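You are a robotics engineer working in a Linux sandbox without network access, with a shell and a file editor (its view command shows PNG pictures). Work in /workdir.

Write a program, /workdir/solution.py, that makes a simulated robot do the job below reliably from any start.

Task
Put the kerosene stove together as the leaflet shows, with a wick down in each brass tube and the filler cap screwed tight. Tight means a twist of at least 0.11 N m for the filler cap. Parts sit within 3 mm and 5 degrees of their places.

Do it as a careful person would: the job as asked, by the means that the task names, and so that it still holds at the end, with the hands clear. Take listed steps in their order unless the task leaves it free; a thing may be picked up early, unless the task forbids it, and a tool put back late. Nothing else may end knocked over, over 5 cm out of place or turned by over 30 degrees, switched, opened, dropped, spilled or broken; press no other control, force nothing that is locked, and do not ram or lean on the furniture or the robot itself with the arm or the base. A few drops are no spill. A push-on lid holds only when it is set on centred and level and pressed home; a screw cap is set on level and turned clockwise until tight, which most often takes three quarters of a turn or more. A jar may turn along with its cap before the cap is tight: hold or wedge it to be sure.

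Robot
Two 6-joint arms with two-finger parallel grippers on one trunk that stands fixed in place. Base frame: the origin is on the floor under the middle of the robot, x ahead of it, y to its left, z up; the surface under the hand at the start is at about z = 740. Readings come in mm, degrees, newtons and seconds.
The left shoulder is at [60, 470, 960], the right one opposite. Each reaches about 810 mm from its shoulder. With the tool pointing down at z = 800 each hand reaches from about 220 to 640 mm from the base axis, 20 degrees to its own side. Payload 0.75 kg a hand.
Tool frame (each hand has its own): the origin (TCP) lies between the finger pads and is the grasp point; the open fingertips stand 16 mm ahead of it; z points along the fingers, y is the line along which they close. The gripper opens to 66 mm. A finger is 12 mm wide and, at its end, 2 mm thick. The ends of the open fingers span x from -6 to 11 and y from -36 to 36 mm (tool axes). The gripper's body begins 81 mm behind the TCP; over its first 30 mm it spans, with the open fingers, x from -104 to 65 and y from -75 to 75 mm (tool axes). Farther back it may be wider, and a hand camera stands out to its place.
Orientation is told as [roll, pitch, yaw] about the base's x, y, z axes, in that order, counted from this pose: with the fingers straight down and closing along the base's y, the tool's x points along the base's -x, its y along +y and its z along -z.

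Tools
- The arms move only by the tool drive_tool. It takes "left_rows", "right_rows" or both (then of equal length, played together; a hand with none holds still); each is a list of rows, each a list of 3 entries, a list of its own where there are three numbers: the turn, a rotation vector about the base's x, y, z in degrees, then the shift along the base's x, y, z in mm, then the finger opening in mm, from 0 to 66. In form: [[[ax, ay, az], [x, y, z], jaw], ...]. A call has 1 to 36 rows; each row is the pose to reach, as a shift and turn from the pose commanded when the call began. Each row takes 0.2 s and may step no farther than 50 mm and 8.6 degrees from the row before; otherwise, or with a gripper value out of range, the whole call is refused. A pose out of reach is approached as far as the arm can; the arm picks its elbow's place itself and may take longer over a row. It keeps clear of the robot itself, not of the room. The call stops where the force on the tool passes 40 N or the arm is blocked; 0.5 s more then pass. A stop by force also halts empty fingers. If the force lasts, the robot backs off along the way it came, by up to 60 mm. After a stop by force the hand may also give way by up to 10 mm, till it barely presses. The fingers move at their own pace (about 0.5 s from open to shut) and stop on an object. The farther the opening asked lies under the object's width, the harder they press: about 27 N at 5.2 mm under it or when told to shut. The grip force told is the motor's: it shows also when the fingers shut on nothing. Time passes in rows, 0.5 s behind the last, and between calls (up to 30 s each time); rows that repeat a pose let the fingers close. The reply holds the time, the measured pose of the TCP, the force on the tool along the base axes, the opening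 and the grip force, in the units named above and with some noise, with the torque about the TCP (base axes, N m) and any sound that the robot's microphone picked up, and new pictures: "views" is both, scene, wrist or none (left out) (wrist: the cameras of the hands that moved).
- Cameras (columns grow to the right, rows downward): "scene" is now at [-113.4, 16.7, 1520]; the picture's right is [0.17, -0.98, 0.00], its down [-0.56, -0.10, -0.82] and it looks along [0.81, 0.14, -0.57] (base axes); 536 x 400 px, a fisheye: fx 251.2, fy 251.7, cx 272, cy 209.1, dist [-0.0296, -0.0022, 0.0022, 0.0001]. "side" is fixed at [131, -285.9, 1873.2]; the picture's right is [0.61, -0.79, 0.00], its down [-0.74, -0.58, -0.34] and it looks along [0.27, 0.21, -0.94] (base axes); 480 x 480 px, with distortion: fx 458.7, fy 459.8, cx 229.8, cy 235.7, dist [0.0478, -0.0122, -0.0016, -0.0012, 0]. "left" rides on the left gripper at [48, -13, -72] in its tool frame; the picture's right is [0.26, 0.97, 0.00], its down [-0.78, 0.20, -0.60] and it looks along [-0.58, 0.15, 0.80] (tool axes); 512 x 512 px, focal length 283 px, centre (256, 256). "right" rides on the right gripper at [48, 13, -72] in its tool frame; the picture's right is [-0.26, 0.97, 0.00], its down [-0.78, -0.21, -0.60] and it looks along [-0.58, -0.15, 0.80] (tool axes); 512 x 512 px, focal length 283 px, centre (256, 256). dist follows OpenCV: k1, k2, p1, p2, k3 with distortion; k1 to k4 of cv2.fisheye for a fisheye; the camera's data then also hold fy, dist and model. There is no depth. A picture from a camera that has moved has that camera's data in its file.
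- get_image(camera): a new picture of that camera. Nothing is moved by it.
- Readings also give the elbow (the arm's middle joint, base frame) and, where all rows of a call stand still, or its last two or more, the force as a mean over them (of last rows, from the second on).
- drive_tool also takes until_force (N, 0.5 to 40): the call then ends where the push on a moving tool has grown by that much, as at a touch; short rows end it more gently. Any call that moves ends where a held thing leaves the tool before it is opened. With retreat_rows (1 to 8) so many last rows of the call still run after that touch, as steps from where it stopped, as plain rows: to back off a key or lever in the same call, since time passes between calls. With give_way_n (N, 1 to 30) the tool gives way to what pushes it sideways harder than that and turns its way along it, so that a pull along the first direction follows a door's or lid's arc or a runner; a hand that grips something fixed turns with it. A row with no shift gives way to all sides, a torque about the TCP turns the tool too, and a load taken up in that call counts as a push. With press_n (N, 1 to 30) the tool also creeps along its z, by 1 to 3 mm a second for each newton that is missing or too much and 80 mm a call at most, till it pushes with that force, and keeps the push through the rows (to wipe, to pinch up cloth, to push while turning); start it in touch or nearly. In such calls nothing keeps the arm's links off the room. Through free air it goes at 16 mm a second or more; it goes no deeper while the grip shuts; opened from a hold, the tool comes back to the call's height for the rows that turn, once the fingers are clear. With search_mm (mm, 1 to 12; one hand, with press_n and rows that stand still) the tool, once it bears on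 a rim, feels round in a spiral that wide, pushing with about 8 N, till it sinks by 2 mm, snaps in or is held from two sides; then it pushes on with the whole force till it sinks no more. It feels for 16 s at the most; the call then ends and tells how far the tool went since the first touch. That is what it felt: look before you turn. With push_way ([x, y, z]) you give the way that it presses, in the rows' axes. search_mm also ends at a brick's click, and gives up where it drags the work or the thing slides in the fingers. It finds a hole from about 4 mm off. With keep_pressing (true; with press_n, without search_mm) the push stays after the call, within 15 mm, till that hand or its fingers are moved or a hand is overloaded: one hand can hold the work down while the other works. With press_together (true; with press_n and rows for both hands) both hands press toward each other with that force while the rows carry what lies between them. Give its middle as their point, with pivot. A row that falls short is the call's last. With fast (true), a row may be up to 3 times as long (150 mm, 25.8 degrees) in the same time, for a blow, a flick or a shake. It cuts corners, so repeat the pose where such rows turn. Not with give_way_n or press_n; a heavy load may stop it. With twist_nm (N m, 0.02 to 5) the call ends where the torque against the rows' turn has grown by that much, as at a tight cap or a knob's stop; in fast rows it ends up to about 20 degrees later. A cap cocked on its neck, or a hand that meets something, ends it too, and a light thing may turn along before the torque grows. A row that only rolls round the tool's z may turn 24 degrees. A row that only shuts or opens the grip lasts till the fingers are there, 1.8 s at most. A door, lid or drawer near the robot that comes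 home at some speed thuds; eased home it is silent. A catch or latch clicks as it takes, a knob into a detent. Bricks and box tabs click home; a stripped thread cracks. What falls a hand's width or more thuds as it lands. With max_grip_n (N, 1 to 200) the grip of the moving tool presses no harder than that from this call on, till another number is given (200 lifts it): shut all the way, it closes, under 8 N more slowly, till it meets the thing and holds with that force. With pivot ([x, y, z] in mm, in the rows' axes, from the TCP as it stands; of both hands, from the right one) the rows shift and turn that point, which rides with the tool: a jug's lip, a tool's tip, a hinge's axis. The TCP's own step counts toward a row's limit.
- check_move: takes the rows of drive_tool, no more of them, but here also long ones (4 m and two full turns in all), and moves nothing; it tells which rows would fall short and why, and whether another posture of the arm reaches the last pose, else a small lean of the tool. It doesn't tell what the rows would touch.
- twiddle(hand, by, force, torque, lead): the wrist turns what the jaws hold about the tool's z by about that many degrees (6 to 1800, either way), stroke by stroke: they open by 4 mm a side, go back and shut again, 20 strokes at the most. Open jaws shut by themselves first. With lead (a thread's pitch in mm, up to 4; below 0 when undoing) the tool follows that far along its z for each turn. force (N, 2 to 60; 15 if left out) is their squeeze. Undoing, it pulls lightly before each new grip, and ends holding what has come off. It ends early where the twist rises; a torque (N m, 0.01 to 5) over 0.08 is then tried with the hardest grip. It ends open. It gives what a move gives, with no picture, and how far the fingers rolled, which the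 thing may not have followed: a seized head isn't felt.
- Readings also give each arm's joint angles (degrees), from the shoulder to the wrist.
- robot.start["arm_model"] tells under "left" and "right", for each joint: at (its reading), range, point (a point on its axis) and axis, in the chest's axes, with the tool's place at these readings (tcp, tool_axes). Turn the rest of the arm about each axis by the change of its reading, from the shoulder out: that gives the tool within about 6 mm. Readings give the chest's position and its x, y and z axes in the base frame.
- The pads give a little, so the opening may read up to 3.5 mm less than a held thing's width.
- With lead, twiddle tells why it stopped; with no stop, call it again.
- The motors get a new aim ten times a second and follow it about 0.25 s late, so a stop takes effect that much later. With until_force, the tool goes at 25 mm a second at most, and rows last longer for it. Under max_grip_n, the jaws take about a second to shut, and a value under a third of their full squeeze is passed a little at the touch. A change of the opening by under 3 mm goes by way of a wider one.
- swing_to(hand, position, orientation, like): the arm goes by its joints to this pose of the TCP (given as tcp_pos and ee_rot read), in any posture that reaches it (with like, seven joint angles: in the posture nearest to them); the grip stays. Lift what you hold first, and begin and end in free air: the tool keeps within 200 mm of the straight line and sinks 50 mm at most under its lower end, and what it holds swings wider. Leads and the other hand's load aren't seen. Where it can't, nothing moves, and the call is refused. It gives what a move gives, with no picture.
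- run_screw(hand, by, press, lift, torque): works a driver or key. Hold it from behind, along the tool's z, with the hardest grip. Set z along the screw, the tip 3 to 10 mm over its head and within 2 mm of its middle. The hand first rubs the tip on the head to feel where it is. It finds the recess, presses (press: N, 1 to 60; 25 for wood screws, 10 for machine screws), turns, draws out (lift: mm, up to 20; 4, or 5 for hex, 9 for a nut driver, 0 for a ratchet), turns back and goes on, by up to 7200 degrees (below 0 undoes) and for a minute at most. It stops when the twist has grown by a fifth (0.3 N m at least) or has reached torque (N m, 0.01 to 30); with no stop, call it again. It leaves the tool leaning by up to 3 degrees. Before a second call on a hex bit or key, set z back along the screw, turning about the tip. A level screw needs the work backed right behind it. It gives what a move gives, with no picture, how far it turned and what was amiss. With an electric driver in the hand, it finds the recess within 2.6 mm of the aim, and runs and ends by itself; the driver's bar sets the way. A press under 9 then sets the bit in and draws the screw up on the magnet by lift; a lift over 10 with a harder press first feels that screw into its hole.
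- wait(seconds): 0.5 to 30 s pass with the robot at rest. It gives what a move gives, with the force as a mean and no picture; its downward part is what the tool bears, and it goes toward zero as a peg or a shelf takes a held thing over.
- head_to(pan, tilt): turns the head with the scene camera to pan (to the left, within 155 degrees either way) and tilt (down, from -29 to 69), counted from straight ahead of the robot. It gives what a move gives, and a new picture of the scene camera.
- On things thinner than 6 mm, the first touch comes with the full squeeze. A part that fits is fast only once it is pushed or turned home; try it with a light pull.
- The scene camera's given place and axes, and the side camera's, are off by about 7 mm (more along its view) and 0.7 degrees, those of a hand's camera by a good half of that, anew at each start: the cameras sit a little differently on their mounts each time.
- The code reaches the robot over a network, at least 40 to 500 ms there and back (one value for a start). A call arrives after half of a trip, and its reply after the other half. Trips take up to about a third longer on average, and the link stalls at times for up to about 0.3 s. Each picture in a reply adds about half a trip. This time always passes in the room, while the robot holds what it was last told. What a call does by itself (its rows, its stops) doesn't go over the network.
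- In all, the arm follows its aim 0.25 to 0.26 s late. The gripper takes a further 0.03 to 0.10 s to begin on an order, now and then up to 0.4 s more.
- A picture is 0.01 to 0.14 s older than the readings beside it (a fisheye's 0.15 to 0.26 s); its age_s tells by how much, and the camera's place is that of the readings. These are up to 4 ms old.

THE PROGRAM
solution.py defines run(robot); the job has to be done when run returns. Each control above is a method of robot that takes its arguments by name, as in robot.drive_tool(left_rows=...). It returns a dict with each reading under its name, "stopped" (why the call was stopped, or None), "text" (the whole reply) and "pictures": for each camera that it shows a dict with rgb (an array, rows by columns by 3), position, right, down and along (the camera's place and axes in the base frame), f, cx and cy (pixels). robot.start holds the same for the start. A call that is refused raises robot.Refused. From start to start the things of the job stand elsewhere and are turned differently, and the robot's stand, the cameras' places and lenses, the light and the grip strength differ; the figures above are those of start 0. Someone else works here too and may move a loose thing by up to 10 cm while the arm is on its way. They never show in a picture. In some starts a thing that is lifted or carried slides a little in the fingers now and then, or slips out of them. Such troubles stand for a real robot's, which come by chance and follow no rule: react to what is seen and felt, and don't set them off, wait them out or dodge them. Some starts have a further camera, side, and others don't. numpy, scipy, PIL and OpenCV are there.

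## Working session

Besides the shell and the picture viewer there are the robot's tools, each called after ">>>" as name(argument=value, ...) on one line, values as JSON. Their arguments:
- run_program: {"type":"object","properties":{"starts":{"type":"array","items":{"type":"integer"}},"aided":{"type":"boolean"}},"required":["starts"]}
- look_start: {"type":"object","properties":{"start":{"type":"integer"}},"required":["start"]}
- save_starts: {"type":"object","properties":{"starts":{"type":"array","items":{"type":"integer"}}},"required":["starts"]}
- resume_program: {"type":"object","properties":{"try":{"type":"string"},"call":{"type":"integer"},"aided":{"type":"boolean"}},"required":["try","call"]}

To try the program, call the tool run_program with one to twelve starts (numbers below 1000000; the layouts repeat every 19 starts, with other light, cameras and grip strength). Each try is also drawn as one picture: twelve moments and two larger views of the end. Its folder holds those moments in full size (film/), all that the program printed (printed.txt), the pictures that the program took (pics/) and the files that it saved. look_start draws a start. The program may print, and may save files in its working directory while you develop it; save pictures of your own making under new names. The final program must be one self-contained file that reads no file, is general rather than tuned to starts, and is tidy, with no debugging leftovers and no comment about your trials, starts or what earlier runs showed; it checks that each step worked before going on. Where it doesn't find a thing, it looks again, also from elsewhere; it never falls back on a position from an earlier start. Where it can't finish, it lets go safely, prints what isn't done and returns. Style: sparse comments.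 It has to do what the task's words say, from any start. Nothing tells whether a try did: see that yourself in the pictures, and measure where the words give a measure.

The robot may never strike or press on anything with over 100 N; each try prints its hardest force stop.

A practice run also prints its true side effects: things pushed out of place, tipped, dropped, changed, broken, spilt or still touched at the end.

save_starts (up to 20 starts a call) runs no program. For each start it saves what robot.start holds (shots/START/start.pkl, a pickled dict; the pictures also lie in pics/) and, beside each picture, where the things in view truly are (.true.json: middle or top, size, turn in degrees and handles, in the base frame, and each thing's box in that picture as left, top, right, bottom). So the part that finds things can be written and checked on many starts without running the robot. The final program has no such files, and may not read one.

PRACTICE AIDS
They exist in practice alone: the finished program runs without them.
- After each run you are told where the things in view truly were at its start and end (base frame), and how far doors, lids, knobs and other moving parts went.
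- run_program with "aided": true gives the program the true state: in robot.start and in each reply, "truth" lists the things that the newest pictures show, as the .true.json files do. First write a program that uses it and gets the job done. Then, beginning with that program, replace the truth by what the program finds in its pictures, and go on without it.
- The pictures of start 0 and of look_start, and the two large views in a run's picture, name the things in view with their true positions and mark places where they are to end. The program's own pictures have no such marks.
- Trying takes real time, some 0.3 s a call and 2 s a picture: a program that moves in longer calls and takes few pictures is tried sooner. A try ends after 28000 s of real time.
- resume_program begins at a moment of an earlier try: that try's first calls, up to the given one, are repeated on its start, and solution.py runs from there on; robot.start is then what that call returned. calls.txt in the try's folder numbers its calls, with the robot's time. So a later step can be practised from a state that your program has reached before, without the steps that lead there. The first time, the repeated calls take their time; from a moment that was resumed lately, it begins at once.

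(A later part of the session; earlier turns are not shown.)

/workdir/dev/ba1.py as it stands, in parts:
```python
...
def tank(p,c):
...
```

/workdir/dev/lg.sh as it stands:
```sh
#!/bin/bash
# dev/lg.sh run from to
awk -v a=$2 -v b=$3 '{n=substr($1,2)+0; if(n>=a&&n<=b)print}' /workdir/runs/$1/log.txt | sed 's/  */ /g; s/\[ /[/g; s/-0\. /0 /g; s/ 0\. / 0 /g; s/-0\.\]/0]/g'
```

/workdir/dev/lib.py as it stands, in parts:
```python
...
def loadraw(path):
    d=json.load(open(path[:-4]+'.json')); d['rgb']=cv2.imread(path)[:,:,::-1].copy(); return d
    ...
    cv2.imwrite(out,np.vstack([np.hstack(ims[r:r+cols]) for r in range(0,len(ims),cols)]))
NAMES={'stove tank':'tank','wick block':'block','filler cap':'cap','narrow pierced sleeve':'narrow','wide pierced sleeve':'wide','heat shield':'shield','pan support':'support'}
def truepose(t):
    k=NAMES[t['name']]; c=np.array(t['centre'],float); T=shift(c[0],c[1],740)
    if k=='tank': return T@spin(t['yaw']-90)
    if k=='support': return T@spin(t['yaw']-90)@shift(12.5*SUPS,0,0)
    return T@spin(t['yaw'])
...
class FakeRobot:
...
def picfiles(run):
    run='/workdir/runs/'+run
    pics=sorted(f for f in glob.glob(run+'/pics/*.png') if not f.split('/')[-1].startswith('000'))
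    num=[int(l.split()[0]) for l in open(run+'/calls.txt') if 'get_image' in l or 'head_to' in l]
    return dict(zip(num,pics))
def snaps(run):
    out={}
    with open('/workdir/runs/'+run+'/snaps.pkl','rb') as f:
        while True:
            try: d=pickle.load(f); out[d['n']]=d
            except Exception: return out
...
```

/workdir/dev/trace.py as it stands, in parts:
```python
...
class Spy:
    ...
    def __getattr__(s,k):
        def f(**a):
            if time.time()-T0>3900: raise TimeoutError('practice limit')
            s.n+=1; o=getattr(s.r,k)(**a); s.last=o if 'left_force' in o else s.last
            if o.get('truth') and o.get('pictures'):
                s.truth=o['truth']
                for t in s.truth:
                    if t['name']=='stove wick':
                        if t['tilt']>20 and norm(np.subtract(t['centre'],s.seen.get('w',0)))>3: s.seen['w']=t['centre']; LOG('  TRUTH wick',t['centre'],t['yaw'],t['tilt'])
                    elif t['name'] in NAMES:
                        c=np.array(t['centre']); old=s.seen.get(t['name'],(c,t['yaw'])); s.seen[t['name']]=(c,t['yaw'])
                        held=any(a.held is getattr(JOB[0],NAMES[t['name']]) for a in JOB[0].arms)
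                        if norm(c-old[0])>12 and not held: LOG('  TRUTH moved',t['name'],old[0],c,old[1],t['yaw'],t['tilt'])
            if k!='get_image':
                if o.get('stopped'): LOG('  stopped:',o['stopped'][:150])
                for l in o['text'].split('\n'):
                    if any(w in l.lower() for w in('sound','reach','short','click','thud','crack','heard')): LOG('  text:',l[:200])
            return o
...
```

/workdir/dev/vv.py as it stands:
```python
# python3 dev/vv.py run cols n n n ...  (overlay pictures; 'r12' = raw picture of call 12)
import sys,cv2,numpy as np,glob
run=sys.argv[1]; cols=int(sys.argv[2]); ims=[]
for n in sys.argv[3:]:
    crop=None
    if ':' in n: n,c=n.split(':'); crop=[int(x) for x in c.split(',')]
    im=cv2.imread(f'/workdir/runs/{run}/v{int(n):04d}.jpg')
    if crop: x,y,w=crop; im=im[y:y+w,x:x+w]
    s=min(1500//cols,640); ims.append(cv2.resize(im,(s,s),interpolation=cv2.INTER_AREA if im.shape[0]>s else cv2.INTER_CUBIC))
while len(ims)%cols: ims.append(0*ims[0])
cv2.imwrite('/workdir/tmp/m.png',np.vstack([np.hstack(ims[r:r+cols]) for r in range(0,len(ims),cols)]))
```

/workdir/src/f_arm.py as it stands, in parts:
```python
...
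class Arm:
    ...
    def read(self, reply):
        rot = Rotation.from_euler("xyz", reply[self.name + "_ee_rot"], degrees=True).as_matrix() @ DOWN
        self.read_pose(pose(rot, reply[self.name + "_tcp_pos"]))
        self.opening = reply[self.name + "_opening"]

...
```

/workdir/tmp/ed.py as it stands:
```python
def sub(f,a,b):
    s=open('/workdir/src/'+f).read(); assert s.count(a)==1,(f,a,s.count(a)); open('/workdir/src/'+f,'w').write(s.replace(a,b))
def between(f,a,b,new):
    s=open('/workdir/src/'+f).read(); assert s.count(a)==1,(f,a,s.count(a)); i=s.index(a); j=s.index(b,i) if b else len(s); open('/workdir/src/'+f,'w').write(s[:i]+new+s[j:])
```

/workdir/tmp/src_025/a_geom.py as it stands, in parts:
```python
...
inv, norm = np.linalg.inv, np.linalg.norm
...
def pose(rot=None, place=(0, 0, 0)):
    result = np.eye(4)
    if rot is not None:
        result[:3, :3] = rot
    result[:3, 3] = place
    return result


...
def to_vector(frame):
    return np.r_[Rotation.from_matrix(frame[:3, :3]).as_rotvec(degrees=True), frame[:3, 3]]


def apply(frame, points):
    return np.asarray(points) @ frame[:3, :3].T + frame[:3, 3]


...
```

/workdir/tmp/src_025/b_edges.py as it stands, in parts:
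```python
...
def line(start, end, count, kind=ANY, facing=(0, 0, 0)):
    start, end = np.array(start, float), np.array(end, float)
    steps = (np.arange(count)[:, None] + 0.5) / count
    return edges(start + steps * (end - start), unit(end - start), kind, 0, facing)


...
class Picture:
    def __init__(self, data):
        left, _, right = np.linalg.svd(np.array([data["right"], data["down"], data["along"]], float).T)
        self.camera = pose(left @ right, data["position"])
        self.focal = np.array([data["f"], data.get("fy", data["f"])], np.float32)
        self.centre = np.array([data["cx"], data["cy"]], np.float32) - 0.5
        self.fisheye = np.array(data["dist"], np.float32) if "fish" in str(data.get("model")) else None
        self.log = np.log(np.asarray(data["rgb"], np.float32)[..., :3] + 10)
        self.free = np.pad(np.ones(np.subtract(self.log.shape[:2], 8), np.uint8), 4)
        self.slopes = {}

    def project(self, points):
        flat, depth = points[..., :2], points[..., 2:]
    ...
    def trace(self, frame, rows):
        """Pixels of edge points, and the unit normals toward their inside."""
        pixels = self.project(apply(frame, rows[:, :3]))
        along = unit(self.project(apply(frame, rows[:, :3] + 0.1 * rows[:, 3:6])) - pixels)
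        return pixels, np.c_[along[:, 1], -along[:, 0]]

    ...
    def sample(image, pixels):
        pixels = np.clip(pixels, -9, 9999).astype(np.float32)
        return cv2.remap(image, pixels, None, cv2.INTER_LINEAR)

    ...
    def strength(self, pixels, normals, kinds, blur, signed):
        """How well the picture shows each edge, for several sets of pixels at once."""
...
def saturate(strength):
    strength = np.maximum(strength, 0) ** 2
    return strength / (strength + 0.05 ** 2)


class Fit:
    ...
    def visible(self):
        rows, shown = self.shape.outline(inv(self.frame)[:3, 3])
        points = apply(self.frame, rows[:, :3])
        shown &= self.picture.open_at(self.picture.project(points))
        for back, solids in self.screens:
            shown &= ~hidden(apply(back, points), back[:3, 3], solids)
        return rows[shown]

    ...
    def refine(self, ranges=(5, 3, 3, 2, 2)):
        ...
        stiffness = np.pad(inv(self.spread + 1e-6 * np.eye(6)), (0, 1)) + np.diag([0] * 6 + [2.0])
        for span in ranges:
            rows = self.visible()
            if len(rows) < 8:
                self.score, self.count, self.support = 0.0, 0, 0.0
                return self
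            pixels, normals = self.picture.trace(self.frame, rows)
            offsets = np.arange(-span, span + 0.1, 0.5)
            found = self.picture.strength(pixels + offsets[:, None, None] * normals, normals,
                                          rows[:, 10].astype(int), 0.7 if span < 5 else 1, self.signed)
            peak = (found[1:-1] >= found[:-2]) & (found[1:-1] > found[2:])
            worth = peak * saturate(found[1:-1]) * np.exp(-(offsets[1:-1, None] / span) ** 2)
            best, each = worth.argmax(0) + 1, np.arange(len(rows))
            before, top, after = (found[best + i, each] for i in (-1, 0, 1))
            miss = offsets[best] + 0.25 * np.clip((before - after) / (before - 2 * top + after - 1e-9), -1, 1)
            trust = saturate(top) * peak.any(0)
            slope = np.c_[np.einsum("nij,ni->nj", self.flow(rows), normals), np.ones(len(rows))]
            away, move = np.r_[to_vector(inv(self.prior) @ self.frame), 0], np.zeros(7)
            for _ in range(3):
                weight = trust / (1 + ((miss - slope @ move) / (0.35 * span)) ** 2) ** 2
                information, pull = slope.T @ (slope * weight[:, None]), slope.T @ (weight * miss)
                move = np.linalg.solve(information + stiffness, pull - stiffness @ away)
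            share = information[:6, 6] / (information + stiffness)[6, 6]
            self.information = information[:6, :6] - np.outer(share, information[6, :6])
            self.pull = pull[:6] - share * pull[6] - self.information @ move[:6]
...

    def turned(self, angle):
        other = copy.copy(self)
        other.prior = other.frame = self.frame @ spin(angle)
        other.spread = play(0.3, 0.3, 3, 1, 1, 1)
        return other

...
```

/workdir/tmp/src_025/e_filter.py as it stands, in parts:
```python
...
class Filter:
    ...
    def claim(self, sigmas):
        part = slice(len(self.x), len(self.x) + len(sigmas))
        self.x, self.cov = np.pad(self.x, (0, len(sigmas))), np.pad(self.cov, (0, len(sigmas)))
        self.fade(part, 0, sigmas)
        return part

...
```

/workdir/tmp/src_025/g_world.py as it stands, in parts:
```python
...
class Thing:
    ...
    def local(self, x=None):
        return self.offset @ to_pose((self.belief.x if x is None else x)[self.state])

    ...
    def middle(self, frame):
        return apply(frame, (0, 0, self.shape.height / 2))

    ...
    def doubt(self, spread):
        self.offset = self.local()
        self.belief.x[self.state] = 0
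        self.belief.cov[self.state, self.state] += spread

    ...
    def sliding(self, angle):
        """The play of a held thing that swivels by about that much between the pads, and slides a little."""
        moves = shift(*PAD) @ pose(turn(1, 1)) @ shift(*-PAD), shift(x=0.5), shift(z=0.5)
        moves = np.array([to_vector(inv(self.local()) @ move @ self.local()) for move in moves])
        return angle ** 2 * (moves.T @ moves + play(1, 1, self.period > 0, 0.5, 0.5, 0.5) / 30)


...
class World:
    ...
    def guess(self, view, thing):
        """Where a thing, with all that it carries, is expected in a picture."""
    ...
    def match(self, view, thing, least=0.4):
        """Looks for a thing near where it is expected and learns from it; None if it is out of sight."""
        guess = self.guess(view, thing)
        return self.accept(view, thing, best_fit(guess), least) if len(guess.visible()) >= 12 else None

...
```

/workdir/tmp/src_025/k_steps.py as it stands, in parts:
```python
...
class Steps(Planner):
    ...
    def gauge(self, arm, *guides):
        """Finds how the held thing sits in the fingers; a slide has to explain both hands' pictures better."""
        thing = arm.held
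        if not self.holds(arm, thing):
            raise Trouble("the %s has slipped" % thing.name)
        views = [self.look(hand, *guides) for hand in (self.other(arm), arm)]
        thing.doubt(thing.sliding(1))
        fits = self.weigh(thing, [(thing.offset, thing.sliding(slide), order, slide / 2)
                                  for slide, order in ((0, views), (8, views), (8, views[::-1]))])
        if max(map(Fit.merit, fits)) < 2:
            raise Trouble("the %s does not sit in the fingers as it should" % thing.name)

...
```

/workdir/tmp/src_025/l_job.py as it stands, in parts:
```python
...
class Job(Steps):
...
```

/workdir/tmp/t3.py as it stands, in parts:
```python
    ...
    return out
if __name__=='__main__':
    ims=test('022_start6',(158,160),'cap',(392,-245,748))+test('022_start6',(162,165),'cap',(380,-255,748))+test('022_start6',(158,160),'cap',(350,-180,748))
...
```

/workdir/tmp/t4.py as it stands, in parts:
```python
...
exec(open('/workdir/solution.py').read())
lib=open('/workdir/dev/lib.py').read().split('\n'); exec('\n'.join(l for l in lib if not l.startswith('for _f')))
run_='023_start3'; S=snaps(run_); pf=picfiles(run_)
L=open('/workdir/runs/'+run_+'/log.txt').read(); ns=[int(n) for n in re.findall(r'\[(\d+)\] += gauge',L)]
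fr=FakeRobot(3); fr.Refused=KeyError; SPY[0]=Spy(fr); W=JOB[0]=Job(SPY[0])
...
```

View /workdir/tmp/m.png

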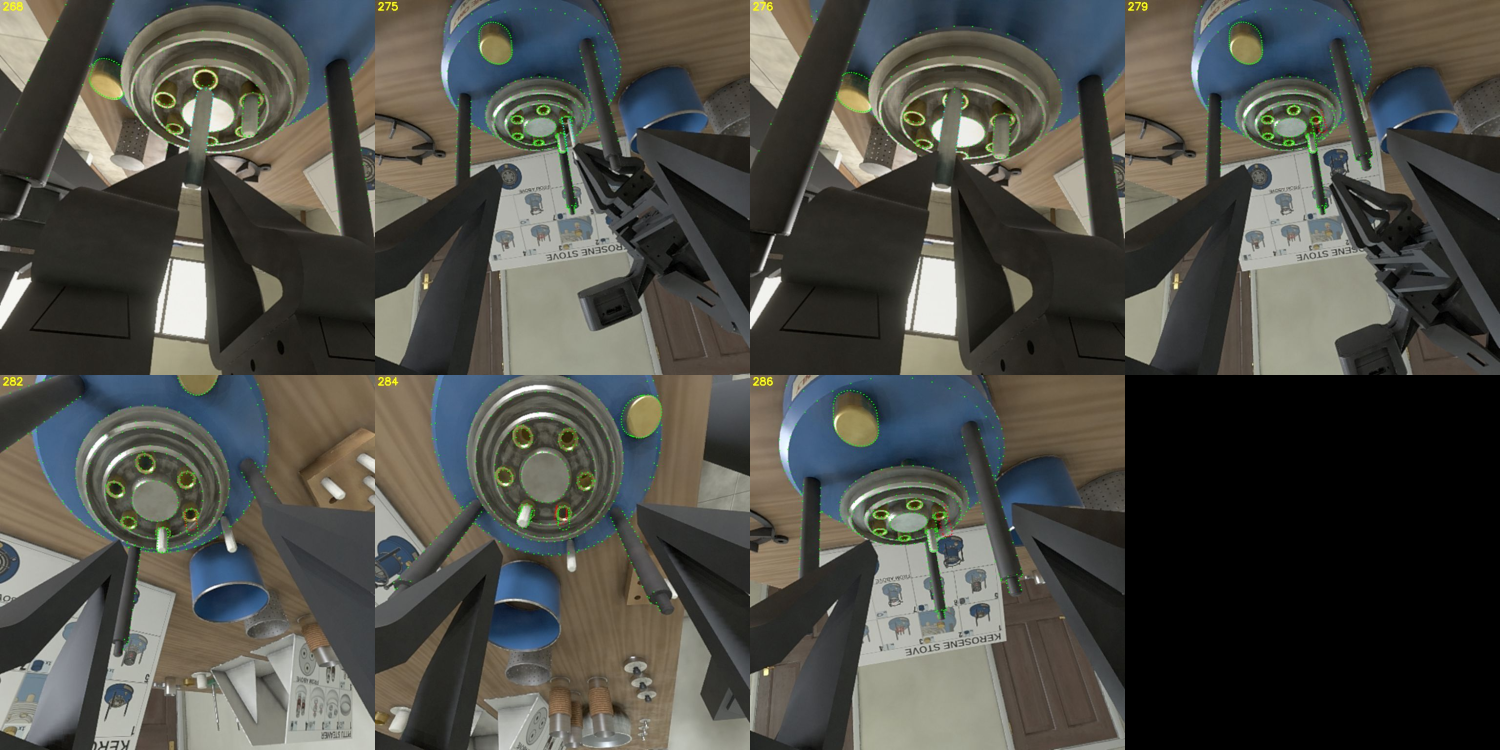

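```bash
cd /workdir; python3 dev/vv.py 025_start38 3 262:280,180,240 263:280,140,280 267:280,160,240 268:280,140,280 275:280,160,240 276:280,140,280; grep -h "= gauge op 8" runs/025_*/log.txt | sed -E 's/.*pad \[([^]]*)\].*/\1/' | python3 -c "
import sys,numpy as np
a=np.array([[float(x) for x in l.split()] for l in sys.stdin]); r=np.hypot(a[:,0],a[:,1]); print(len(a),np.percentile(r,[50,90,95,98,100]).round(1),np.percentile(a[:,2],[0,2,10,50,90,98,100]).round(1))"
```

```text
225 [0.6 1.5 2.  4.1 7.6] [38.9 39.  43.3 47.4 49.1 53.2 57.5]
```

View /workdir/tmp/m.png

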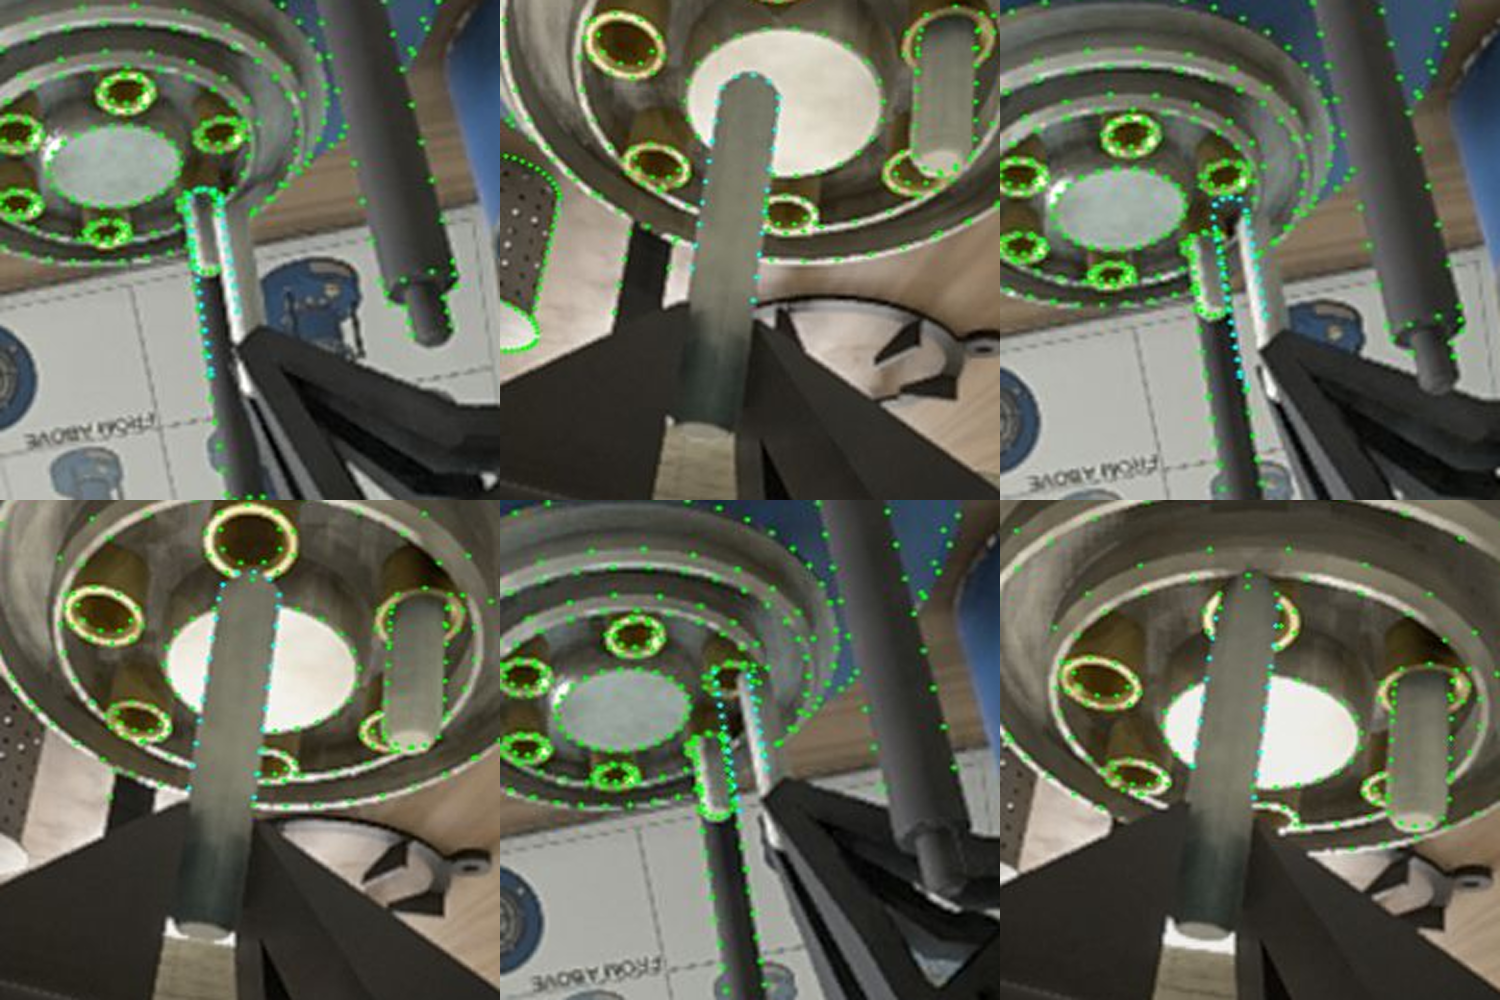

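```bash
cd /workdir; cat > dev/ins.py <<'E'
import sys,re,glob,numpy as np,collections
def fl(s): return np.array([float(x) for x in s.replace(',',' ').split()])
R=collections.defaultdict(list)
for f in sorted(sum((glob.glob('/workdir/runs/%s_*/log.txt'%b) for b in sys.argv[1:]),[])):
    name=None; cur=None
    for l in open(f):
        m=re.match(r'\[(\d+)\] +(.*)',l)
        if not m: continue
        n,t=int(m[1]),m[2]
        if t.startswith('TAKE'): name=t[5:t.index('<')].strip(); tk=t[t.index('<'):]
        if t.startswith('SET_IN'): cur=dict(run=f.split('/')[-2],n=n,seat=fl(re.search(r'\[(.*?)\]',t)[1])[2],g=[],bad=0,tk=tk); R[name].append(cur)
        if t.startswith('SET_ASIDE') or t.startswith('RECOVER'): cur=None
        if cur and t.startswith('TROUBLE'): cur['bad']=t
        m=re.match(r'= gauge.*F\[(.*?)\] pad \[(.*?)\] tilt (\S+) lean (\S+) \[(.*?)\] (?:true \[(.*?)\] y\S+ t(\d+) z\[(.*?)\])?',t)
        if cur and m: cur['g'].append(dict(F=fl(m[1]),pad=fl(m[2]),tilt=float(m[3]),lean=float(m[4]),p=fl(m[5]),tz=fl(m[8])[0] if m[8] else np.nan))
for k,v in R.items():
    ok=[c for c in v if len(c['g'])==3 and not c['bad']]
    print(k,len(v),'bad',sum(bool(c['bad']) for c in v))
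    if ok:
        d=np.array([c['g'][2]['p'][2]-740-c['seat'] for c in ok]); e=np.array([c['g'][1]['p'][2]-c['g'][1]['tz'] for c in ok])
        print('  final height',np.percentile(d,[0,10,50,90,98,100]).round(1),' z err',np.nanpercentile(e,[0,5,50,95,100]).round(1))
    if k=='wick':
        for c in v:
            if c['bad'] and c['run']=='025_start38' and c['n']>300: continue
            if any(np.hypot(*g['pad'][:2])>2 or abs(g['pad'][2]-47.5)>3 or abs(g['p'][2]-g['tz'])>3 for g in c['g']): print('   ',c['run'],c['n'],c['tk'],' | '.join('%.1f %.1f %.1f t%.0f e%.1f'%(*g['pad'],g['tilt'],g['p'][2]-g['tz']) for g in c['g']),'BAD'*bool(c['bad']))
E
python3 dev/ins.py 023 025
```

```text
filler cap 23 bad 0
wick 144 bad 16
  final height [15.8 17.8 19.2 21.6 23.3 26. ]  z err [-8.4 -0.4  0.8  1.4  1.9]
    023_start12 270 <0.63 left t25 a10> 2.1 0.1 48.7 t26 e1.0 | 2.2 0.2 48.3 t26 e1.4 | 2.2 0.3 48.3 t26 e1.4 
    023_start12 310 <0.66 left t35 a10> 2.4 0.4 48.1 t36 e1.1 | 2.5 0.5 48.0 t36 e1.3 | 2.5 0.5 48.0 t36 e1.1 
    023_start12 352 <0.63 left t35 a20> 4.8 1.7 51.3 t38 e0.2 | 4.8 1.7 51.3 t38 e0.3 | 4.7 1.6 51.3 t38 e0.4 
    023_start3 257 <0.75 right t35 a180> 0.3 -0.1 46.8 t35 e0.3 | -0.0 0.0 55.0 t35 e-7.3 | -0.4 0.1 55.0 t35 e-7.7 
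    023_start31 270 <0.62 left t25 a10> 2.3 0.2 48.3 t26 e0.6 | 2.3 0.3 48.1 t26 e1.3 | 2.4 0.3 48.1 t27 e1.5 
    023_start31 310 <0.65 left t35 a10> 4.0 0.8 49.6 t36 e0.4 | 4.2 0.8 49.4 t37 e0.8 | 4.3 0.8 49.4 t37 e1.2 
    023_start32 303 <1.01 left t45 a130> -0.5 0.6 49.7 t45 e4.4 | -1.3 1.5 53.5 t45 e0.8 | -1.7 1.8 53.4 t45 e0.9 
    023_start33 262 <0.63 right t35 a300> 0.5 -0.4 45.7 t35 e0.6 | 0.6 -0.7 45.5 t35 e0.5 | 0.2 0.2 38.9 t36 e8.1 BAD
    023_start34 206 <0.43 right t25 a180> 0.2 -1.8 42.5 t25 e1.9 | 0.6 -1.9 52.1 t25 e-8.4 | 0.3 -1.8 52.1 t24 e-7.4 
    023_start34 275 <0.42 right t25 a180> -1.7 -1.3 46.9 t25 e1.3 | -1.9 -1.3 46.8 t25 e0.9 | -2.1 -1.4 46.8 t25 e1.2 
    023_start36 374 <0.95 right t45 a0> 2.3 0.0 46.8 t37 e1.3 | 2.4 -0.0 46.8 t37 e1.1 | 2.5 0.0 46.8 t37 e2.0 
    023_start36 413 <1.51 right t45 a0> 1.8 0.0 46.4 t46 e1.6 | 2.0 -0.0 46.2 t45 e1.1 | 2.1 -0.0 46.2 t45 e1.4 BAD
    023_start36 440 <1.51 right t45 a0> 2.2 -0.0 46.2 t45 e1.1 | 2.0 -0.0 46.2 t45 e1.4 | 2.7 -0.1 46.2 t48 e1.4 
    025_start38 226 <0.54 right t25 a170> 2.5 -0.5 43.5 t24 e0.1 | 2.1 -0.4 43.1 t24 e0.8 | 2.1 -0.4 43.1 t24 e0.2 
    025_start38 257 <0.70 left t35 a10> -7.2 -2.5 54.2 t35 e-5.4 | -6.6 -2.3 54.4 t35 e-5.6 | -6.7 -2.4 54.4 t35 e-5.1 BAD
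    025_start39 289 <1.53 left t50 a180> -4.3 0.1 50.0 t50 e0.3 | -4.1 0.1 49.7 t49 e1.2 | -4.1 0.0 49.6 t49 e0.7 
    025_start39 471 <0.44 right t25 a170> -1.7 0.1 47.0 t25 e0.8 | -2.0 0.2 46.7 t25 e1.7 | -2.0 0.2 46.7 t26 e1.6 
    025_start43 236 <0.97 right t45 a150> 1.4 -0.9 46.1 t45 e0.7 | 1.6 -1.0 46.1 t45 e0.6 | 1.7 -1.1 46.1 t45 e1.4 
    025_start43 342 <1.04 left t45 a70> 0.2 0.5 47.7 t45 e0.7 | -0.3 -0.9 56.2 t48 e-7.4 | -0.4 -1.0 56.1 t48 e-7.1 
    025_start46 354 <0.81 left t45 a100> -0.6 1.8 51.8 t38 e-2.6 | -0.4 1.1 52.1 t38 e-2.1 | -0.4 1.0 52.2 t38 e-3.0 
    025_start55 278 <0.90 left t35 a10> 0.4 0.2 48.4 t35 e0.7 | 0.8 0.3 57.4 t35 e-7.5 | 0.7 0.3 57.5 t35 e-8.1 
narrow sleeve 25 bad 5
  final height [-1.3 -1.1 -0.4  1.3  2.7  3.2]  z err [-2.7 -1.8 -0.8 -0.2 -0.1]
wide sleeve 23 bad 5
  final height [-0.6 -0.1  0.8  2.3  2.7  2.7]  z err [-0.8 -0.6  0.3  1.1  1.2]
heat shield 18 bad 1
  final height [-0.7 -0.   0.9  1.8  2.6  2.9]  z err [-0.5 -0.2  0.6  1.6  2.1]
pan support 18 bad 0
  final height [1.1 1.3 2.  4.3 5.2 5.3]  z err [-0.8 -0.2  0.8  1.5  1.7]
```

```bash
cd /workdir; for a in "46 466 505" "52 452 492" "48 552 592"; do set -- $a; echo == $1; dev/lg.sh 025_start$1 $2 $3 | grep -E "SET_IN|gauge|TROUBLE|watch|weigh|check_seat|TAKE" | cut -c1-190; done
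```

```text
== 46
[469] = watch [-126.7 -66.5 113.8] t34 y98
[471] = weigh 0.59/n100 0.71/n27
[471] = gauge op 1.8 F[-0.5 1.4 -0.6] pad [9. -46.5 69.5] tilt 34.9 lean 1.0 [480.3 -28.1 921. ] true [483.0, -28.0, 960.0] y19.0 t1 z[921.0, 999.0]
[475] = weigh 0.61/n95 0.61/n28
[475] = gauge op 1.8 F[-2.5 3.4 -1.7] pad [9.1 -46.6 70.4] tilt 35.2 lean 0.3 [474.6 -27.8 850.9] true [478.0, -28.0, 889.0] y19.0 t0 z[851.0, 927.0]
[484] = weigh 0.63/n85 0.58/n26
[484] = gauge op 1.8 F[-0.8 1.1 -1.4] pad [11. -44.4 68.5] tilt 36.9 lean 1.4 [470.8 -23.9 836.4] true [477.0, -27.0, 874.0] y18.0 t1 z[834.0, 913.0]
[484] TROUBLE in set_in the wide sleeve does not go down into its place
[486] SET_IN left [0. 0 92.] 100
[491] = watch [-127.6 -63.7 116.8] t34 y97
[493] = weigh 0.62/n28 0.58/n105
[493] = gauge op 1.8 F[3.5 -4.4 -1.1] pad [8.7 -47. 69.7] tilt 33.9 lean 3.2 [478.3 -33.1 922.6] true [481.0, -30.0, 962.0] y19.0 t2 z[921.0, 1002.0]
[499] = weigh 0.55/n94 0.56/n28
[499] = gauge op 1.8 F[1.1 -1.1 -1. ] pad [9.2 -46.8 70.2] tilt 35.0 lean 1.1 [474.1 -26.1 849.9] true [477.0, -27.0, 888.0] y19.0 t1 z[849.0, 927.0]
== 52
[455] = watch [-102.5 -65.6 102.3] t35 y109
[457] = weigh 0.60/n98 0.52/n35
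[457] = gauge op 2.1 F[3.1 -5.4 -0.6] pad [-35.5 -31.4 70.7] tilt 34.8 lean 0.1 [449.6 -44.8 917.1] true [448.0, -42.0, 956.0] y-39.0 t0 z[918.0, 995.0]
[463] = weigh 0.51/n95 0.56/n34
[463] = gauge op 2.1 F[-3.8 4.4 -2.3] pad [-35.8 -31.1 71. ] tilt 34.8 lean 0.3 [447.6 -48.2 853.1] true [446.0, -45.0, 891.0] y-39.0 t0 z[853.0, 930.0]
[472] = weigh 0.58/n95 0.45/n33
[472] = gauge op 2.3 F[-1.7 1.8 -1. ] pad [-35. -32.6 70.3] tilt 36.9 lean 2.0 [445.7 -43.6 833.3] true [445.0, -43.0, 872.0] y-39.0 t1 z[833.0, 911.0]
[472] TROUBLE in set_in the wide sleeve does not go down into its place
[474] SET_IN left [0. 0 92.] 160
[479] = watch [-127.8 -62.6 114.9] t35 y100
[481] = weigh 0.73/n35 0.63/n99
[481] = gauge op 2.3 F[1.8 -2.7 -1.9] pad [-36.5 -30.6 70.7] tilt 35.3 lean 1.9 [449.5 -51.2 922.3] true [447.0, -46.0, 961.0] y-29.0 t2 z[921.0, 1001.0]
[484] = weigh 0.57/n96 0.64/n35
[484] = gauge op 2.3 F[0.5 -1.3 -1.1] pad [-36.6 -30.7 71.2] tilt 35.1 lean 0.3 [447.3 -48.2 851.9] true [445.0, -44.0, 890.0] y-29.0 t0 z[852.0, 928.0]
[489] = weigh 0.53/n82 0.75/n34
[489] = gauge op 2.0 F[0.6 -0.2 2.1] pad [-36.7 -30.7 70.9] tilt 35.4 lean 0.2 [447.1 -46.1 831.8] true [445.0, -42.0, 870.0] y-29.0 t0 z[832.0, 909.0]
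[492] = check_seat true [445.0, -42.0, 870.0] y-30.0 t0 z[832.0, 908.0]
[492] TAKE heat shield <1.16 left t35 a310>
== 48
[555] SET_IN right [0. 0 92.] 100
[559] = watch [-81. 154.6 73.8] t34 y-88
[561] = weigh 0.50/n124 0.36/n56
[561] = gauge op 2.0 F[2.4 1.1 -0.5] pad [46.6 9.8 67.9] tilt 25.7 lean 1.4 [508.8 -77.3 915.1] true [516.0, -83.0, 953.0] y-27.0 t1 z[914.0, 993.0]
[566] = weigh 0.44/n122 0.53/n43
[566] = gauge op 2.0 F[4.8 4. -1. ] pad [46.7 10.1 68.1] tilt 26.2 lean 0.6 [512. -78.2 850. ] true [519.0, -85.0, 887.0] y-27.0 t1 z[848.0, 926.0]
[572] = weigh 0.51/n114 0.54/n41
[572] = gauge op 2.0 F[0.4 1.3 2.7] pad [46.7 7.3 68.7] tilt 25.0 lean 1.9 [515. -75.6 833. ] true [517.0, -85.0, 870.0] y-27.0 t1 z[832.0, 909.0]
[572] TROUBLE in set_in the wide sleeve does not go down into its place
[574] SET_IN right [0. 0 92.] 100
[579] = watch [-81.2 153.5 75.4] t35 y-89
[581] = weigh 0.46/n63 0.46/n126
[581] = gauge op 1.4 F[-2.5 -0.4 -1.3] pad [45.9 7.1 71.7] tilt 23.1 lean 1.7 [514.9 -79. 917.8] true [516.0, -87.0, 957.0] y-24.0 t2 z[917.0, 997.0]
[585] = weigh 0.64/n48 0.41/n123
[585] = gauge op 1.4 F[-2.8 -1.9 -1.3] pad [46.9 7.4 70.9] tilt 23.6 lean 1.1 [512.3 -78.7 851.1] true [515.0, -86.0, 890.0] y-24.0 t1 z[851.0, 930.0]
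[592] = weigh 0.40/n114 0.67/n35
[592] = gauge op 1.3 F[2.8 2.2 -0.8] pad [46.8 7.2 71. ] tilt 23.7 lean 0.3 [512.4 -78.2 831.4] true [516.0, -86.0, 871.0] y-24.0 t1 z[832.0, 910.0]
```

```bash
cd /workdir; cat > dev/evg.py <<'E'
# python3 dev/evg.py tag part runs-glob... : replays recorded gauges with the present src
exec(open('/workdir/dev/lib.py').read())
def load(W,d):
    o=W.arms+W.things; W.belief.x=d['x'].copy(); W.belief.cov=d['cov'].copy()
    for a,(q,op,h) in zip(W.arms,d['arms']): a.q,a.opening,a.held=q,op,None if h is None else o[h]
    for t,(c,off,kn) in zip(W.things,d['things']): t.carrier,t.offset,t.known=None if c is None else o[c],off,kn
def gauges(run):
    L=open('/workdir/runs/'+run+'/log.txt').read(); on=False; out=[]
    for l in L.split('\n'):
        if 'SET_IN' in l: on=True
        if 'SET_ASIDE' in l: on=False
        m=re.match(r'\[(\d+)\] += gauge',l)
        if m and on: out.append(int(m[1]))
    return out
def replay(run,n,S,pf,W):
    d=S[n-1]; load(W,d); W.robot.get_image=lambda camera:dict(pictures={camera:loadraw(pf[n-1 if camera==d['arm'] else n])})
    a=[a for a in W.arms if a.held][0]; th=a.held; bad=''
    def err():
        tr=S[n]['truth']+d['truth']; tk=[t for t in tr if t['name']=='stove tank']
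        c=[t for t in tr if t['name']=='stove wick' and th.name=='wick' or getattr(W,NAMES.get(t['name'],'x'),0) is th]
        if not c or not tk: return np.full(3,np.nan)
        m=th.middle(th.pose()); t=min(c,key=lambda t:norm(np.subtract(t['centre'],m))); c=np.array(t['centre'],float)
        if th is W.support: c[:2]=truepose(t)[:2,3]
        return np.r_[(m-W.tank.place)[:2]-(c-tk[0]['centre'])[:2],m[2]-c[2]]
    before=th.local(); e0=err()
    try: W.gauge(a,W.tank)
    except Trouble as e: bad=str(e)
    return dict(run=run,n=n,name=th.name,e0=e0,e=err(),move=to_vector(inv(before)@th.local()),bad=bad)
if __name__=='__main__':
    runs=sorted(r.split('/')[-1] for g in sys.argv[3:] for r in glob.glob('/workdir/runs/'+g)); out=[]
    if os.environ.get('X'): exec(os.environ['X'])
    for run in runs[int(sys.argv[2])::2]:
        S=snaps(run); pf=picfiles(run); W=Job(FakeRobot(int(run.split('start')[1])%19))
        for n in gauges(run):
            if run=='025_start38' and n>300: break
            out.append(replay(run,n,S,pf,W))
    pickle.dump(out,open('/workdir/tmp/evg_%s_%s.pkl'%(sys.argv[1],sys.argv[2]),'wb'))
E
cat > dev/evs.py <<'E'
import sys,pickle,numpy as np
np.set_printoptions(precision=1,suppress=True,linewidth=170)
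for tag in sys.argv[1:]:
    R=sum((pickle.load(open('/workdir/tmp/evg_%s_%d.pkl'%(tag,k),'rb')) for k in (0,1)),[]); print('=====',tag)
    for name in sorted({r['name'] for r in R}):
        v=[r for r in R if r['name']==name]; e=np.array([r['e'] for r in v]); l=np.hypot(e[:,0],e[:,1])
        print('%-14s n%d lat'%(name,len(v)),np.nanpercentile(l,[50,90,98,100]),'z',np.nanpercentile(e[:,2],[0,5,50,95,100]),'bad',sum(bool(r['bad']) for r in v))
    for r in R:
        if r['bad'] or np.hypot(*r['e'][:2])>3 or abs(r['e'][2])>3.5: print('  ',r['run'],r['n'],r['name'],r['e0'],'->',r['e'],r['bad'][-20:])
E
time (python3 dev/evg.py old 0 '025_*' & python3 dev/evg.py old 1 '025_*'; wait); python3 dev/evs.py old
```

```text
===== old
filler cap     n24 lat [1.4 2.2 2.6 2.8] z [-2.5 -1.9 -0.6  0.1  0.3] bad 0
heat shield    n33 lat [1.5 2.1 2.3 2.3] z [-1.6 -1.1 -0.2  1.3  1.9] bad 0
narrow sleeve  n33 lat [0.6 1.1 1.3 1.4] z [-1.6 -1.6 -1.  -0.5 -0.3] bad 0
pan support    n33 lat [0.4 1.2 1.5 1.6] z [-0.8 -0.6  0.1  0.6  0.6] bad 0
wick           n204 lat [0.7 1.3 1.6 6.9] z [-9.5 -1.9 -0.4  0.4  1.5] bad 0
wide sleeve    n42 lat [1.5 2.3 2.8 3.1] z [-1.7 -1.4 -0.3  0.5  1. ] bad 0
   025_start38 263 wick [1.3 0.1 0.2] -> [ 0.2 -6.9 -6.4] 
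   025_start38 268 wick [-0.5 -6.3 -6.7] -> [ 0.2 -6.5 -6.6] 
   025_start38 276 wick [ 0.4 -5.9 -6.6] -> [ 0.3 -5.9 -6.1] 
   025_start46 360 wick [-0.5 -0.5 -0.5] -> [ 0.2  0.4 -3.8] 
   025_start46 364 wick [-0.   0.4 -3.8] -> [ 1.  -0.2 -4.1] 
   025_start46 375 wick [ 0.2 -0.7 -4.6] -> [ 0.9 -1.  -4. ] 
   025_start46 484 wide sleeve [ 1.3 -0.4 -1.3] -> [-2.   2.3  0.3] 
   025_start55 287 wick [-0.  -0.3 -1.1] -> [-0.5 -0.3 -9.5] 
   025_start55 296 wick [ 0.3  0.5 -9.9] -> [ 0.4  0.3 -9.1] 
   025_start43 353 wick [ 0.1  0.1 -0.2] -> [-0.2  0.2 -8.4] 
   025_start43 361 wick [ 0.2 -0.2 -8.8] -> [ 0.1 -0.2 -8.1] 
real	8m51.720s
user	16m13.165s
sys	0m9.898s
```

```bash
cd /workdir; python3 - <<'E'
exec(open('/workdir/tmp/ed.py').read())
sub('b_edges.py',"""        self.slopes = {}

    def project""","""        self.slopes, self.claimed = {}, np.zeros((*self.free.shape, 2), np.float32)

    def project""")
between('b_edges.py',"            found = self.picture.strength(pixels + offsets","            slope = np.c_[","""            spots = pixels + offsets[:, None, None] * normals
            found = self.picture.strength(spots, normals, rows[:, 10].astype(int), 0.7 if span < 5 else 1, self.signed)
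            worth = saturate(found) * (1 - (self.picture.sample(self.picture.claimed, spots) * normals).sum(2) ** 2)
            worth[1:-1] *= (found[1:-1] >= found[:-2]) & (found[1:-1] > found[2:])
            best, each = (worth * np.exp(-(offsets[:, None] / span) ** 2))[1:-1].argmax(0) + 1, np.arange(len(rows))
            before, top, after = (found[best + i, each] for i in (-1, 0, 1))
            miss = offsets[best] + 0.25 * np.clip((before - after) / (before - 2 * top + after - 1e-9), -1, 1)
            trust = worth[best, each]
""")
sub('b_edges.py',"""    def turned(self, angle):""","""    def claim(self):
        \"\"\"Marks these edges in the picture, so that nothing else is fitted to them.\"\"\"
        rows = self.visible()
        ends = [self.picture.project(apply(self.frame, rows[:, :3] + way * rows[:, 3:6])) for way in (-4.5, 4.5)]
        for start, end, normal in zip(*np.round(ends).astype(int), self.picture.trace(self.frame, rows)[1]):
            cv2.line(self.picture.claimed, start.tolist(), end.tolist(), normal.tolist(), 2)

    def turned(self, angle):""")
sub('k_steps.py',"""        thing.doubt(thing.sliding(1))
""","""        for view, guide in itertools.product(views, guides):
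            self.guess(view, guide).claim()
        thing.doubt(thing.sliding(1))
""")
E
time (python3 dev/evg.py new 0 '025_*' & python3 dev/evg.py new 1 '025_*'; wait); python3 dev/evs.py new
```

```text
Still running in the background as job /tmp/bash_jobs.1000/71a22db7947f (pid 8749).
```

```bash
cd /workdir; dev/lg.sh 025_start54 40 300 | grep -E "TOW|TRUTH moved stove|TAKE|SET_|SCREW|TROUBLE|jaw 0" | cut -c1-150 | head -60; grep -c "= check_seat" runs/025_start54/log.txt;  grep "= check_seat" runs/025_start54/log.txt | cut -c1-120
```

```text
[44] TOW [91.2 0 65. ] [left]
[56] jaw 0 op 14.2 grip 33 F[-0.6 -0.7 0.2] T[7. -8. 7.]
[63] TRUTH moved stove tank [478. -130. 841.] [471. -106. 841.] 89.0 92.0 0
[63] TOW [91.2 0 65. ] [left]
[77] jaw 0 op 14.8 grip 33 F[2.6 3.8 -0.7] T[-14. -6. -2.]
[84] TRUTH moved stove tank [471. -106. 841.] [507. -153. 841.] 92.0 113.0 0
[84] TOW [91.2 0 65. ] [left]
[86] TRUTH moved stove tank [507. -153. 841.] [461. -106. 841.] 113.0 113.0 0
[86] TROUBLE in tow the tank is not where it was
[91] TOW [91.2 0 65. ] [left]
[100] jaw 0 op 14.5 grip 33 F[-2.1 -1.7 0.3] T[6. -1. -12.]
[107] TRUTH moved stove tank [461. -106. 841.] [485. -159. 841.] 113.0 137.0 0
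[107] TOW [91.2 0 65. ] [left]
[117] jaw 0 op 14.8 grip 33 F[4. 2.5 0.3] T[6. 4. 9.]
[124] TRUTH moved stove tank [485. -159. 841.] [463. -103. 841.] 137.0 141.0 0
[124] TOW [91.2 0 65. ] [left]
[132] jaw 0 op 14.5 grip 33 F[-0.6 -1.8 2. ] T[17. -9. 6.]
[139] TRUTH moved stove tank [463. -103. 841.] [498. -143. 841.] 141.0 163.0 0
[139] TOW [91.2 0 65. ] [left]
[149] jaw 0 op 14.4 grip 33 F[2.4 2.1 2.3] T[6. 20. -16.]
[156] TRUTH moved stove tank [498. -143. 841.] [459. -102. 841.] 163.0 165.0 0
[156] TAKE filler cap <0.91 left t30 a280>
[169] jaw 0 op 28.2 grip 33 F[-2.5 2.5 0.7] T[-1. -6. 2.]
[170] SET_IN left [91.2 0 65. ] 280
[190] SCREW <2.63 left t30 a220> 40
[201] jaw 0 op 28.8 grip 33 F[-1.3 0.4 -0.3] T[-7. -17. 6.]
[206] jaw 0 op 28.5 grip 33 F[2.6 -1.8 0.5] T[-15. -17. 3.]
[210] jaw 0 op 28.9 grip 32 F[2.6 -3. 0.5] T[1. 5. -7.]
[217] jaw 0 op 28.8 grip 34 F[0.1 -0.9 -0.1] T[-9. 9. -3.]
[223] jaw 0 op 28.6 grip 33 F[-0.7 0.3 -0.8] T[2. 4. -2.]
[228] jaw 0 op 28.7 grip 33 F[4.5 -5.6 -0.6] T[3. -9. 6.]
[235] jaw 0 op 28.9 grip 33 F[2.1 -3. 0.8] T[-4. -17. 10.]
[239] jaw 0 op 28.3 grip 33 F[4.3 -4.2 -0.1] T[-3. -5. -3.]
[244] jaw 0 op 28.9 grip 33 F[4.8 -5.8 -0.2] T[7. -5. 2.]
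[251] jaw 0 op 28.4 grip 33 F[2.9 -3.3 -0.2] T[-7. -6. -4.]
[257] jaw 0 op 28.2 grip 33 F[-0.8 1.3 4.1] T[12. 17. -2.]
[261] jaw 0 op 28.7 grip 33 F[4. -4.1 -0.4] T[0. 1. -3.]
[267] jaw 0 op 28.9 grip 34 F[2.7 -3.4 0.4] T[-19. 0 -5.]
[272] jaw 0 op 28.4 grip 34 F[-2.8 4.6 0.9] T[2. -2. 0.]
[277] jaw 0 op 28.8 grip 33 F[-2.2 3.3 -0.3] T[-3. -11. 3.]
[283] jaw 0 op 28.8 grip 33 F[2. -1.4 0.4] T[-9. -29. 5.]
[287] jaw 0 op 28.4 grip 33 F[1.4 -0.9 0.5] T[-7. -7. 1.]
[291] jaw 0 op 28.6 grip 33 F[4.9 -4.3 0.3] T[5. 1. -5.]
[298] jaw 0 op 28.9 grip 33 F[-3.3 1.9 3.9] T[11. 22. -9.]
12
[190]   = check_seat true [482.0, -13.0, 813.0] y-161.0 t0 z[805.0, 821.0]
[375]   = check_seat true [474.0, -4.0, 807.0] y-159.0 t0 z[799.0, 815.0]
[407]   = check_seat true [478.0, -69.0, 840.0] y-112.0 t0 z[812.0, 868.0]
[435]   = check_seat true [488.0, -101.0, 840.0] y-98.0 t0 z[812.0, 868.0]
[467]   = check_seat true [445.0, -61.0, 840.0] y-110.0 t0 z[812.0, 868.0]
[504]   = check_seat true [465.0, -126.0, 840.0] y-132.0 t0 z[812.0, 868.0]
[538]   = check_seat true [422.0, -86.0, 840.0] y-111.0 t0 z[812.0, 868.0]
[572]   = check_seat true [431.0, -119.0, 840.0] y-114.0 t0 z[812.0, 868.0]
[601]   = check_seat true [455.0, -94.0, 868.0] y-108.0 t0 z[832.0, 905.0]
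[667]   = check_seat true [455.0, -93.0, 870.0] y-91.0 t0 z[832.0, 908.0]
[718]   = check_seat true [473.0, 23.0, 878.0] y-117.0 t0 z[832.0, 924.0]
[757]   = check_seat true [485.0, 27.0, 941.0] y-69.0 t0 z[930.0, 952.0]
```

```bash
cd /workdir; dev/lg.sh 025_start56 254 290 | cut -c1-150 | head -50; cat /tmp/bash_jobs.1000/71a22db7947f/stdout
```

```text
[254] see tank ok 0.56/0 n406 [0 0 0. 0 -0.1 0 ]
[254] see wick ok 0.91/0 n19 [0.4 0.2 0 -0.5 0.1 0.7]
[254] = check_seat true [544.0, -11.0, 840.0] y-107.0 t0 z[812.0, 868.0]
[254] TOW [29.2 16.8 72. ] [left]
[257] see tank ok 0.59/1 n407 [0. 0 -0.1 -0.3 0.2 0.9]
[259] see tank ok 0.61/0 n369 [0.1 0 0 0.1 0 0 ]
[263] see tank ok 0.59/0 n306 [0. 0 -0.1 -0.1 0 0 ]
[264] jaw 0 op 14.5 grip 26 F[0.6 -0.7 1.4] T[2. -2. 1.]
[268] jaw 40 op 40.0 grip 0 F[-2.1 -2.3 -0.9] T[-1. -1. -2.]
[271] TRUTH moved stove tank [575. -27. 841.] [546. -1. 841.] -87.0 -103.0 0
[271] TRUTH moved filler cap [483. -32. 807.] [456. 19. 807.] 46.0 30.0 0
[271] see tank ok 0.57/1 n550 [0.1 0 0 1.3 -0.3 0.5]
[271] = recognize True [543.3 -3.5 740. ] y166 true [546.0, -1.0, 841.0] y-103.0 t0 z[740.0, 942.0]
[271] TAKE wick <1.13 left t45 a350>
[274] see tank ok 0.59/2 n438 [0.2 0 0.3 -1.9 -0.4 1. ]
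[274] see narrow sleeve ok 0.45/3 n89 [0. 0 -0.1 -0.6 1.3 -0.2]
[274] see wick block ok 0.89/0 n30 [0. 0 -0.1 0 0.1 0 ]
[276] see wick block ok 0.75/2 n168 [0 -0.1 -0.3 0.2 1. -0.1]
[281] see wick block NO 0.24/0 n28 [0 0 0 0. 0.1 0 ]
[281] see wick block NO 0.19/8 n24 [0. 0.1 2.1 3.7 10.2 3.5]
[281] TROUBLE in take the wick block is not where it was
[281] RECOVER
[282] FIND wick block
[286] see wick block ok 0.80/4 n198 [0. 0 0 11.8 -24.6 0.2]
[286] = recognize True [504.5 193.8 740. ] y-94 true [504.0, 196.0, 753.0] y-94.0 t0 z[740.0, 766.0]
[286] TAKE wick <1.69 left t45 a30>
[288] see tank ok 0.58/2 n450 [0 0 0.1 0.8 -1.4 -0.1]
[288] see wick block ok 0.92/0 n19 [0 0 0 0.7 0.1 0 ]
[290] see wick block ok 0.78/1 n184 [0. -0.1 -0.1 0.2 0.9 -0.4]
```

```bash
cat /tmp/bash_jobs.1000/71a22db7947f/stdout /tmp/bash_jobs.1000/71a22db7947f/stderr
```

```text
===== new
filler cap     n24 lat [1.4 1.9 2.6 2.8] z [-2.  -1.7 -0.6  0.1  0.3] bad 0
heat shield    n33 lat [1.2 2.1 2.7 2.8] z [-1.2 -1.1 -0.2  1.3  1.9] bad 0
narrow sleeve  n33 lat [0.6 1.1 1.2 1.2] z [-1.6 -1.5 -1.  -0.6 -0.3] bad 0
pan support    n33 lat [0.5 1.2 1.5 1.6] z [-0.8 -0.6  0.1  0.5  0.6] bad 0
wick           n204 lat [0.7 1.3 1.7 6.5] z [-9.1 -1.3 -0.4  0.4  1.5] bad 4
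wide sleeve    n42 lat [1.5 2.2 2.3 2.7] z [-1.3 -1.  -0.3  0.5  1.5] bad 0
   025_start38 242 wick [-0.2  0.4 -0.9] -> [ 0.1 -0.2 -0.8] fingers as it should
   025_start38 268 wick [-0.5 -6.3 -6.7] -> [ 0.2 -6.5 -6.6] 
   025_start38 276 wick [ 0.4 -5.9 -6.6] -> [ 0.3 -5.9 -6.1] 
   025_start46 375 wick [ 0.2 -0.7 -4.6] -> [ 0.9 -1.  -4. ] 
   025_start50 390 wick [ 0.4 -0.1  0.3] -> [ 0.5 -0.4  0.5] fingers as it should
   025_start55 296 wick [ 0.3  0.5 -9.9] -> [ 0.4  0.3 -9.1] 
   025_start55 364 wick [-0.9  0.7 -0.3] -> [-0.   0.5 -0.2] fingers as it should
   025_start43 361 wick [ 0.2 -0.2 -8.8] -> [ 2.1 -2.2 -9. ] 
   025_start54 569 wick [0.  0.2 1.4] -> [-0.3 -0.3  1.5] fingers as it should

real	11m22.757s
user	20m11.964s
sys	0m12.433s
```

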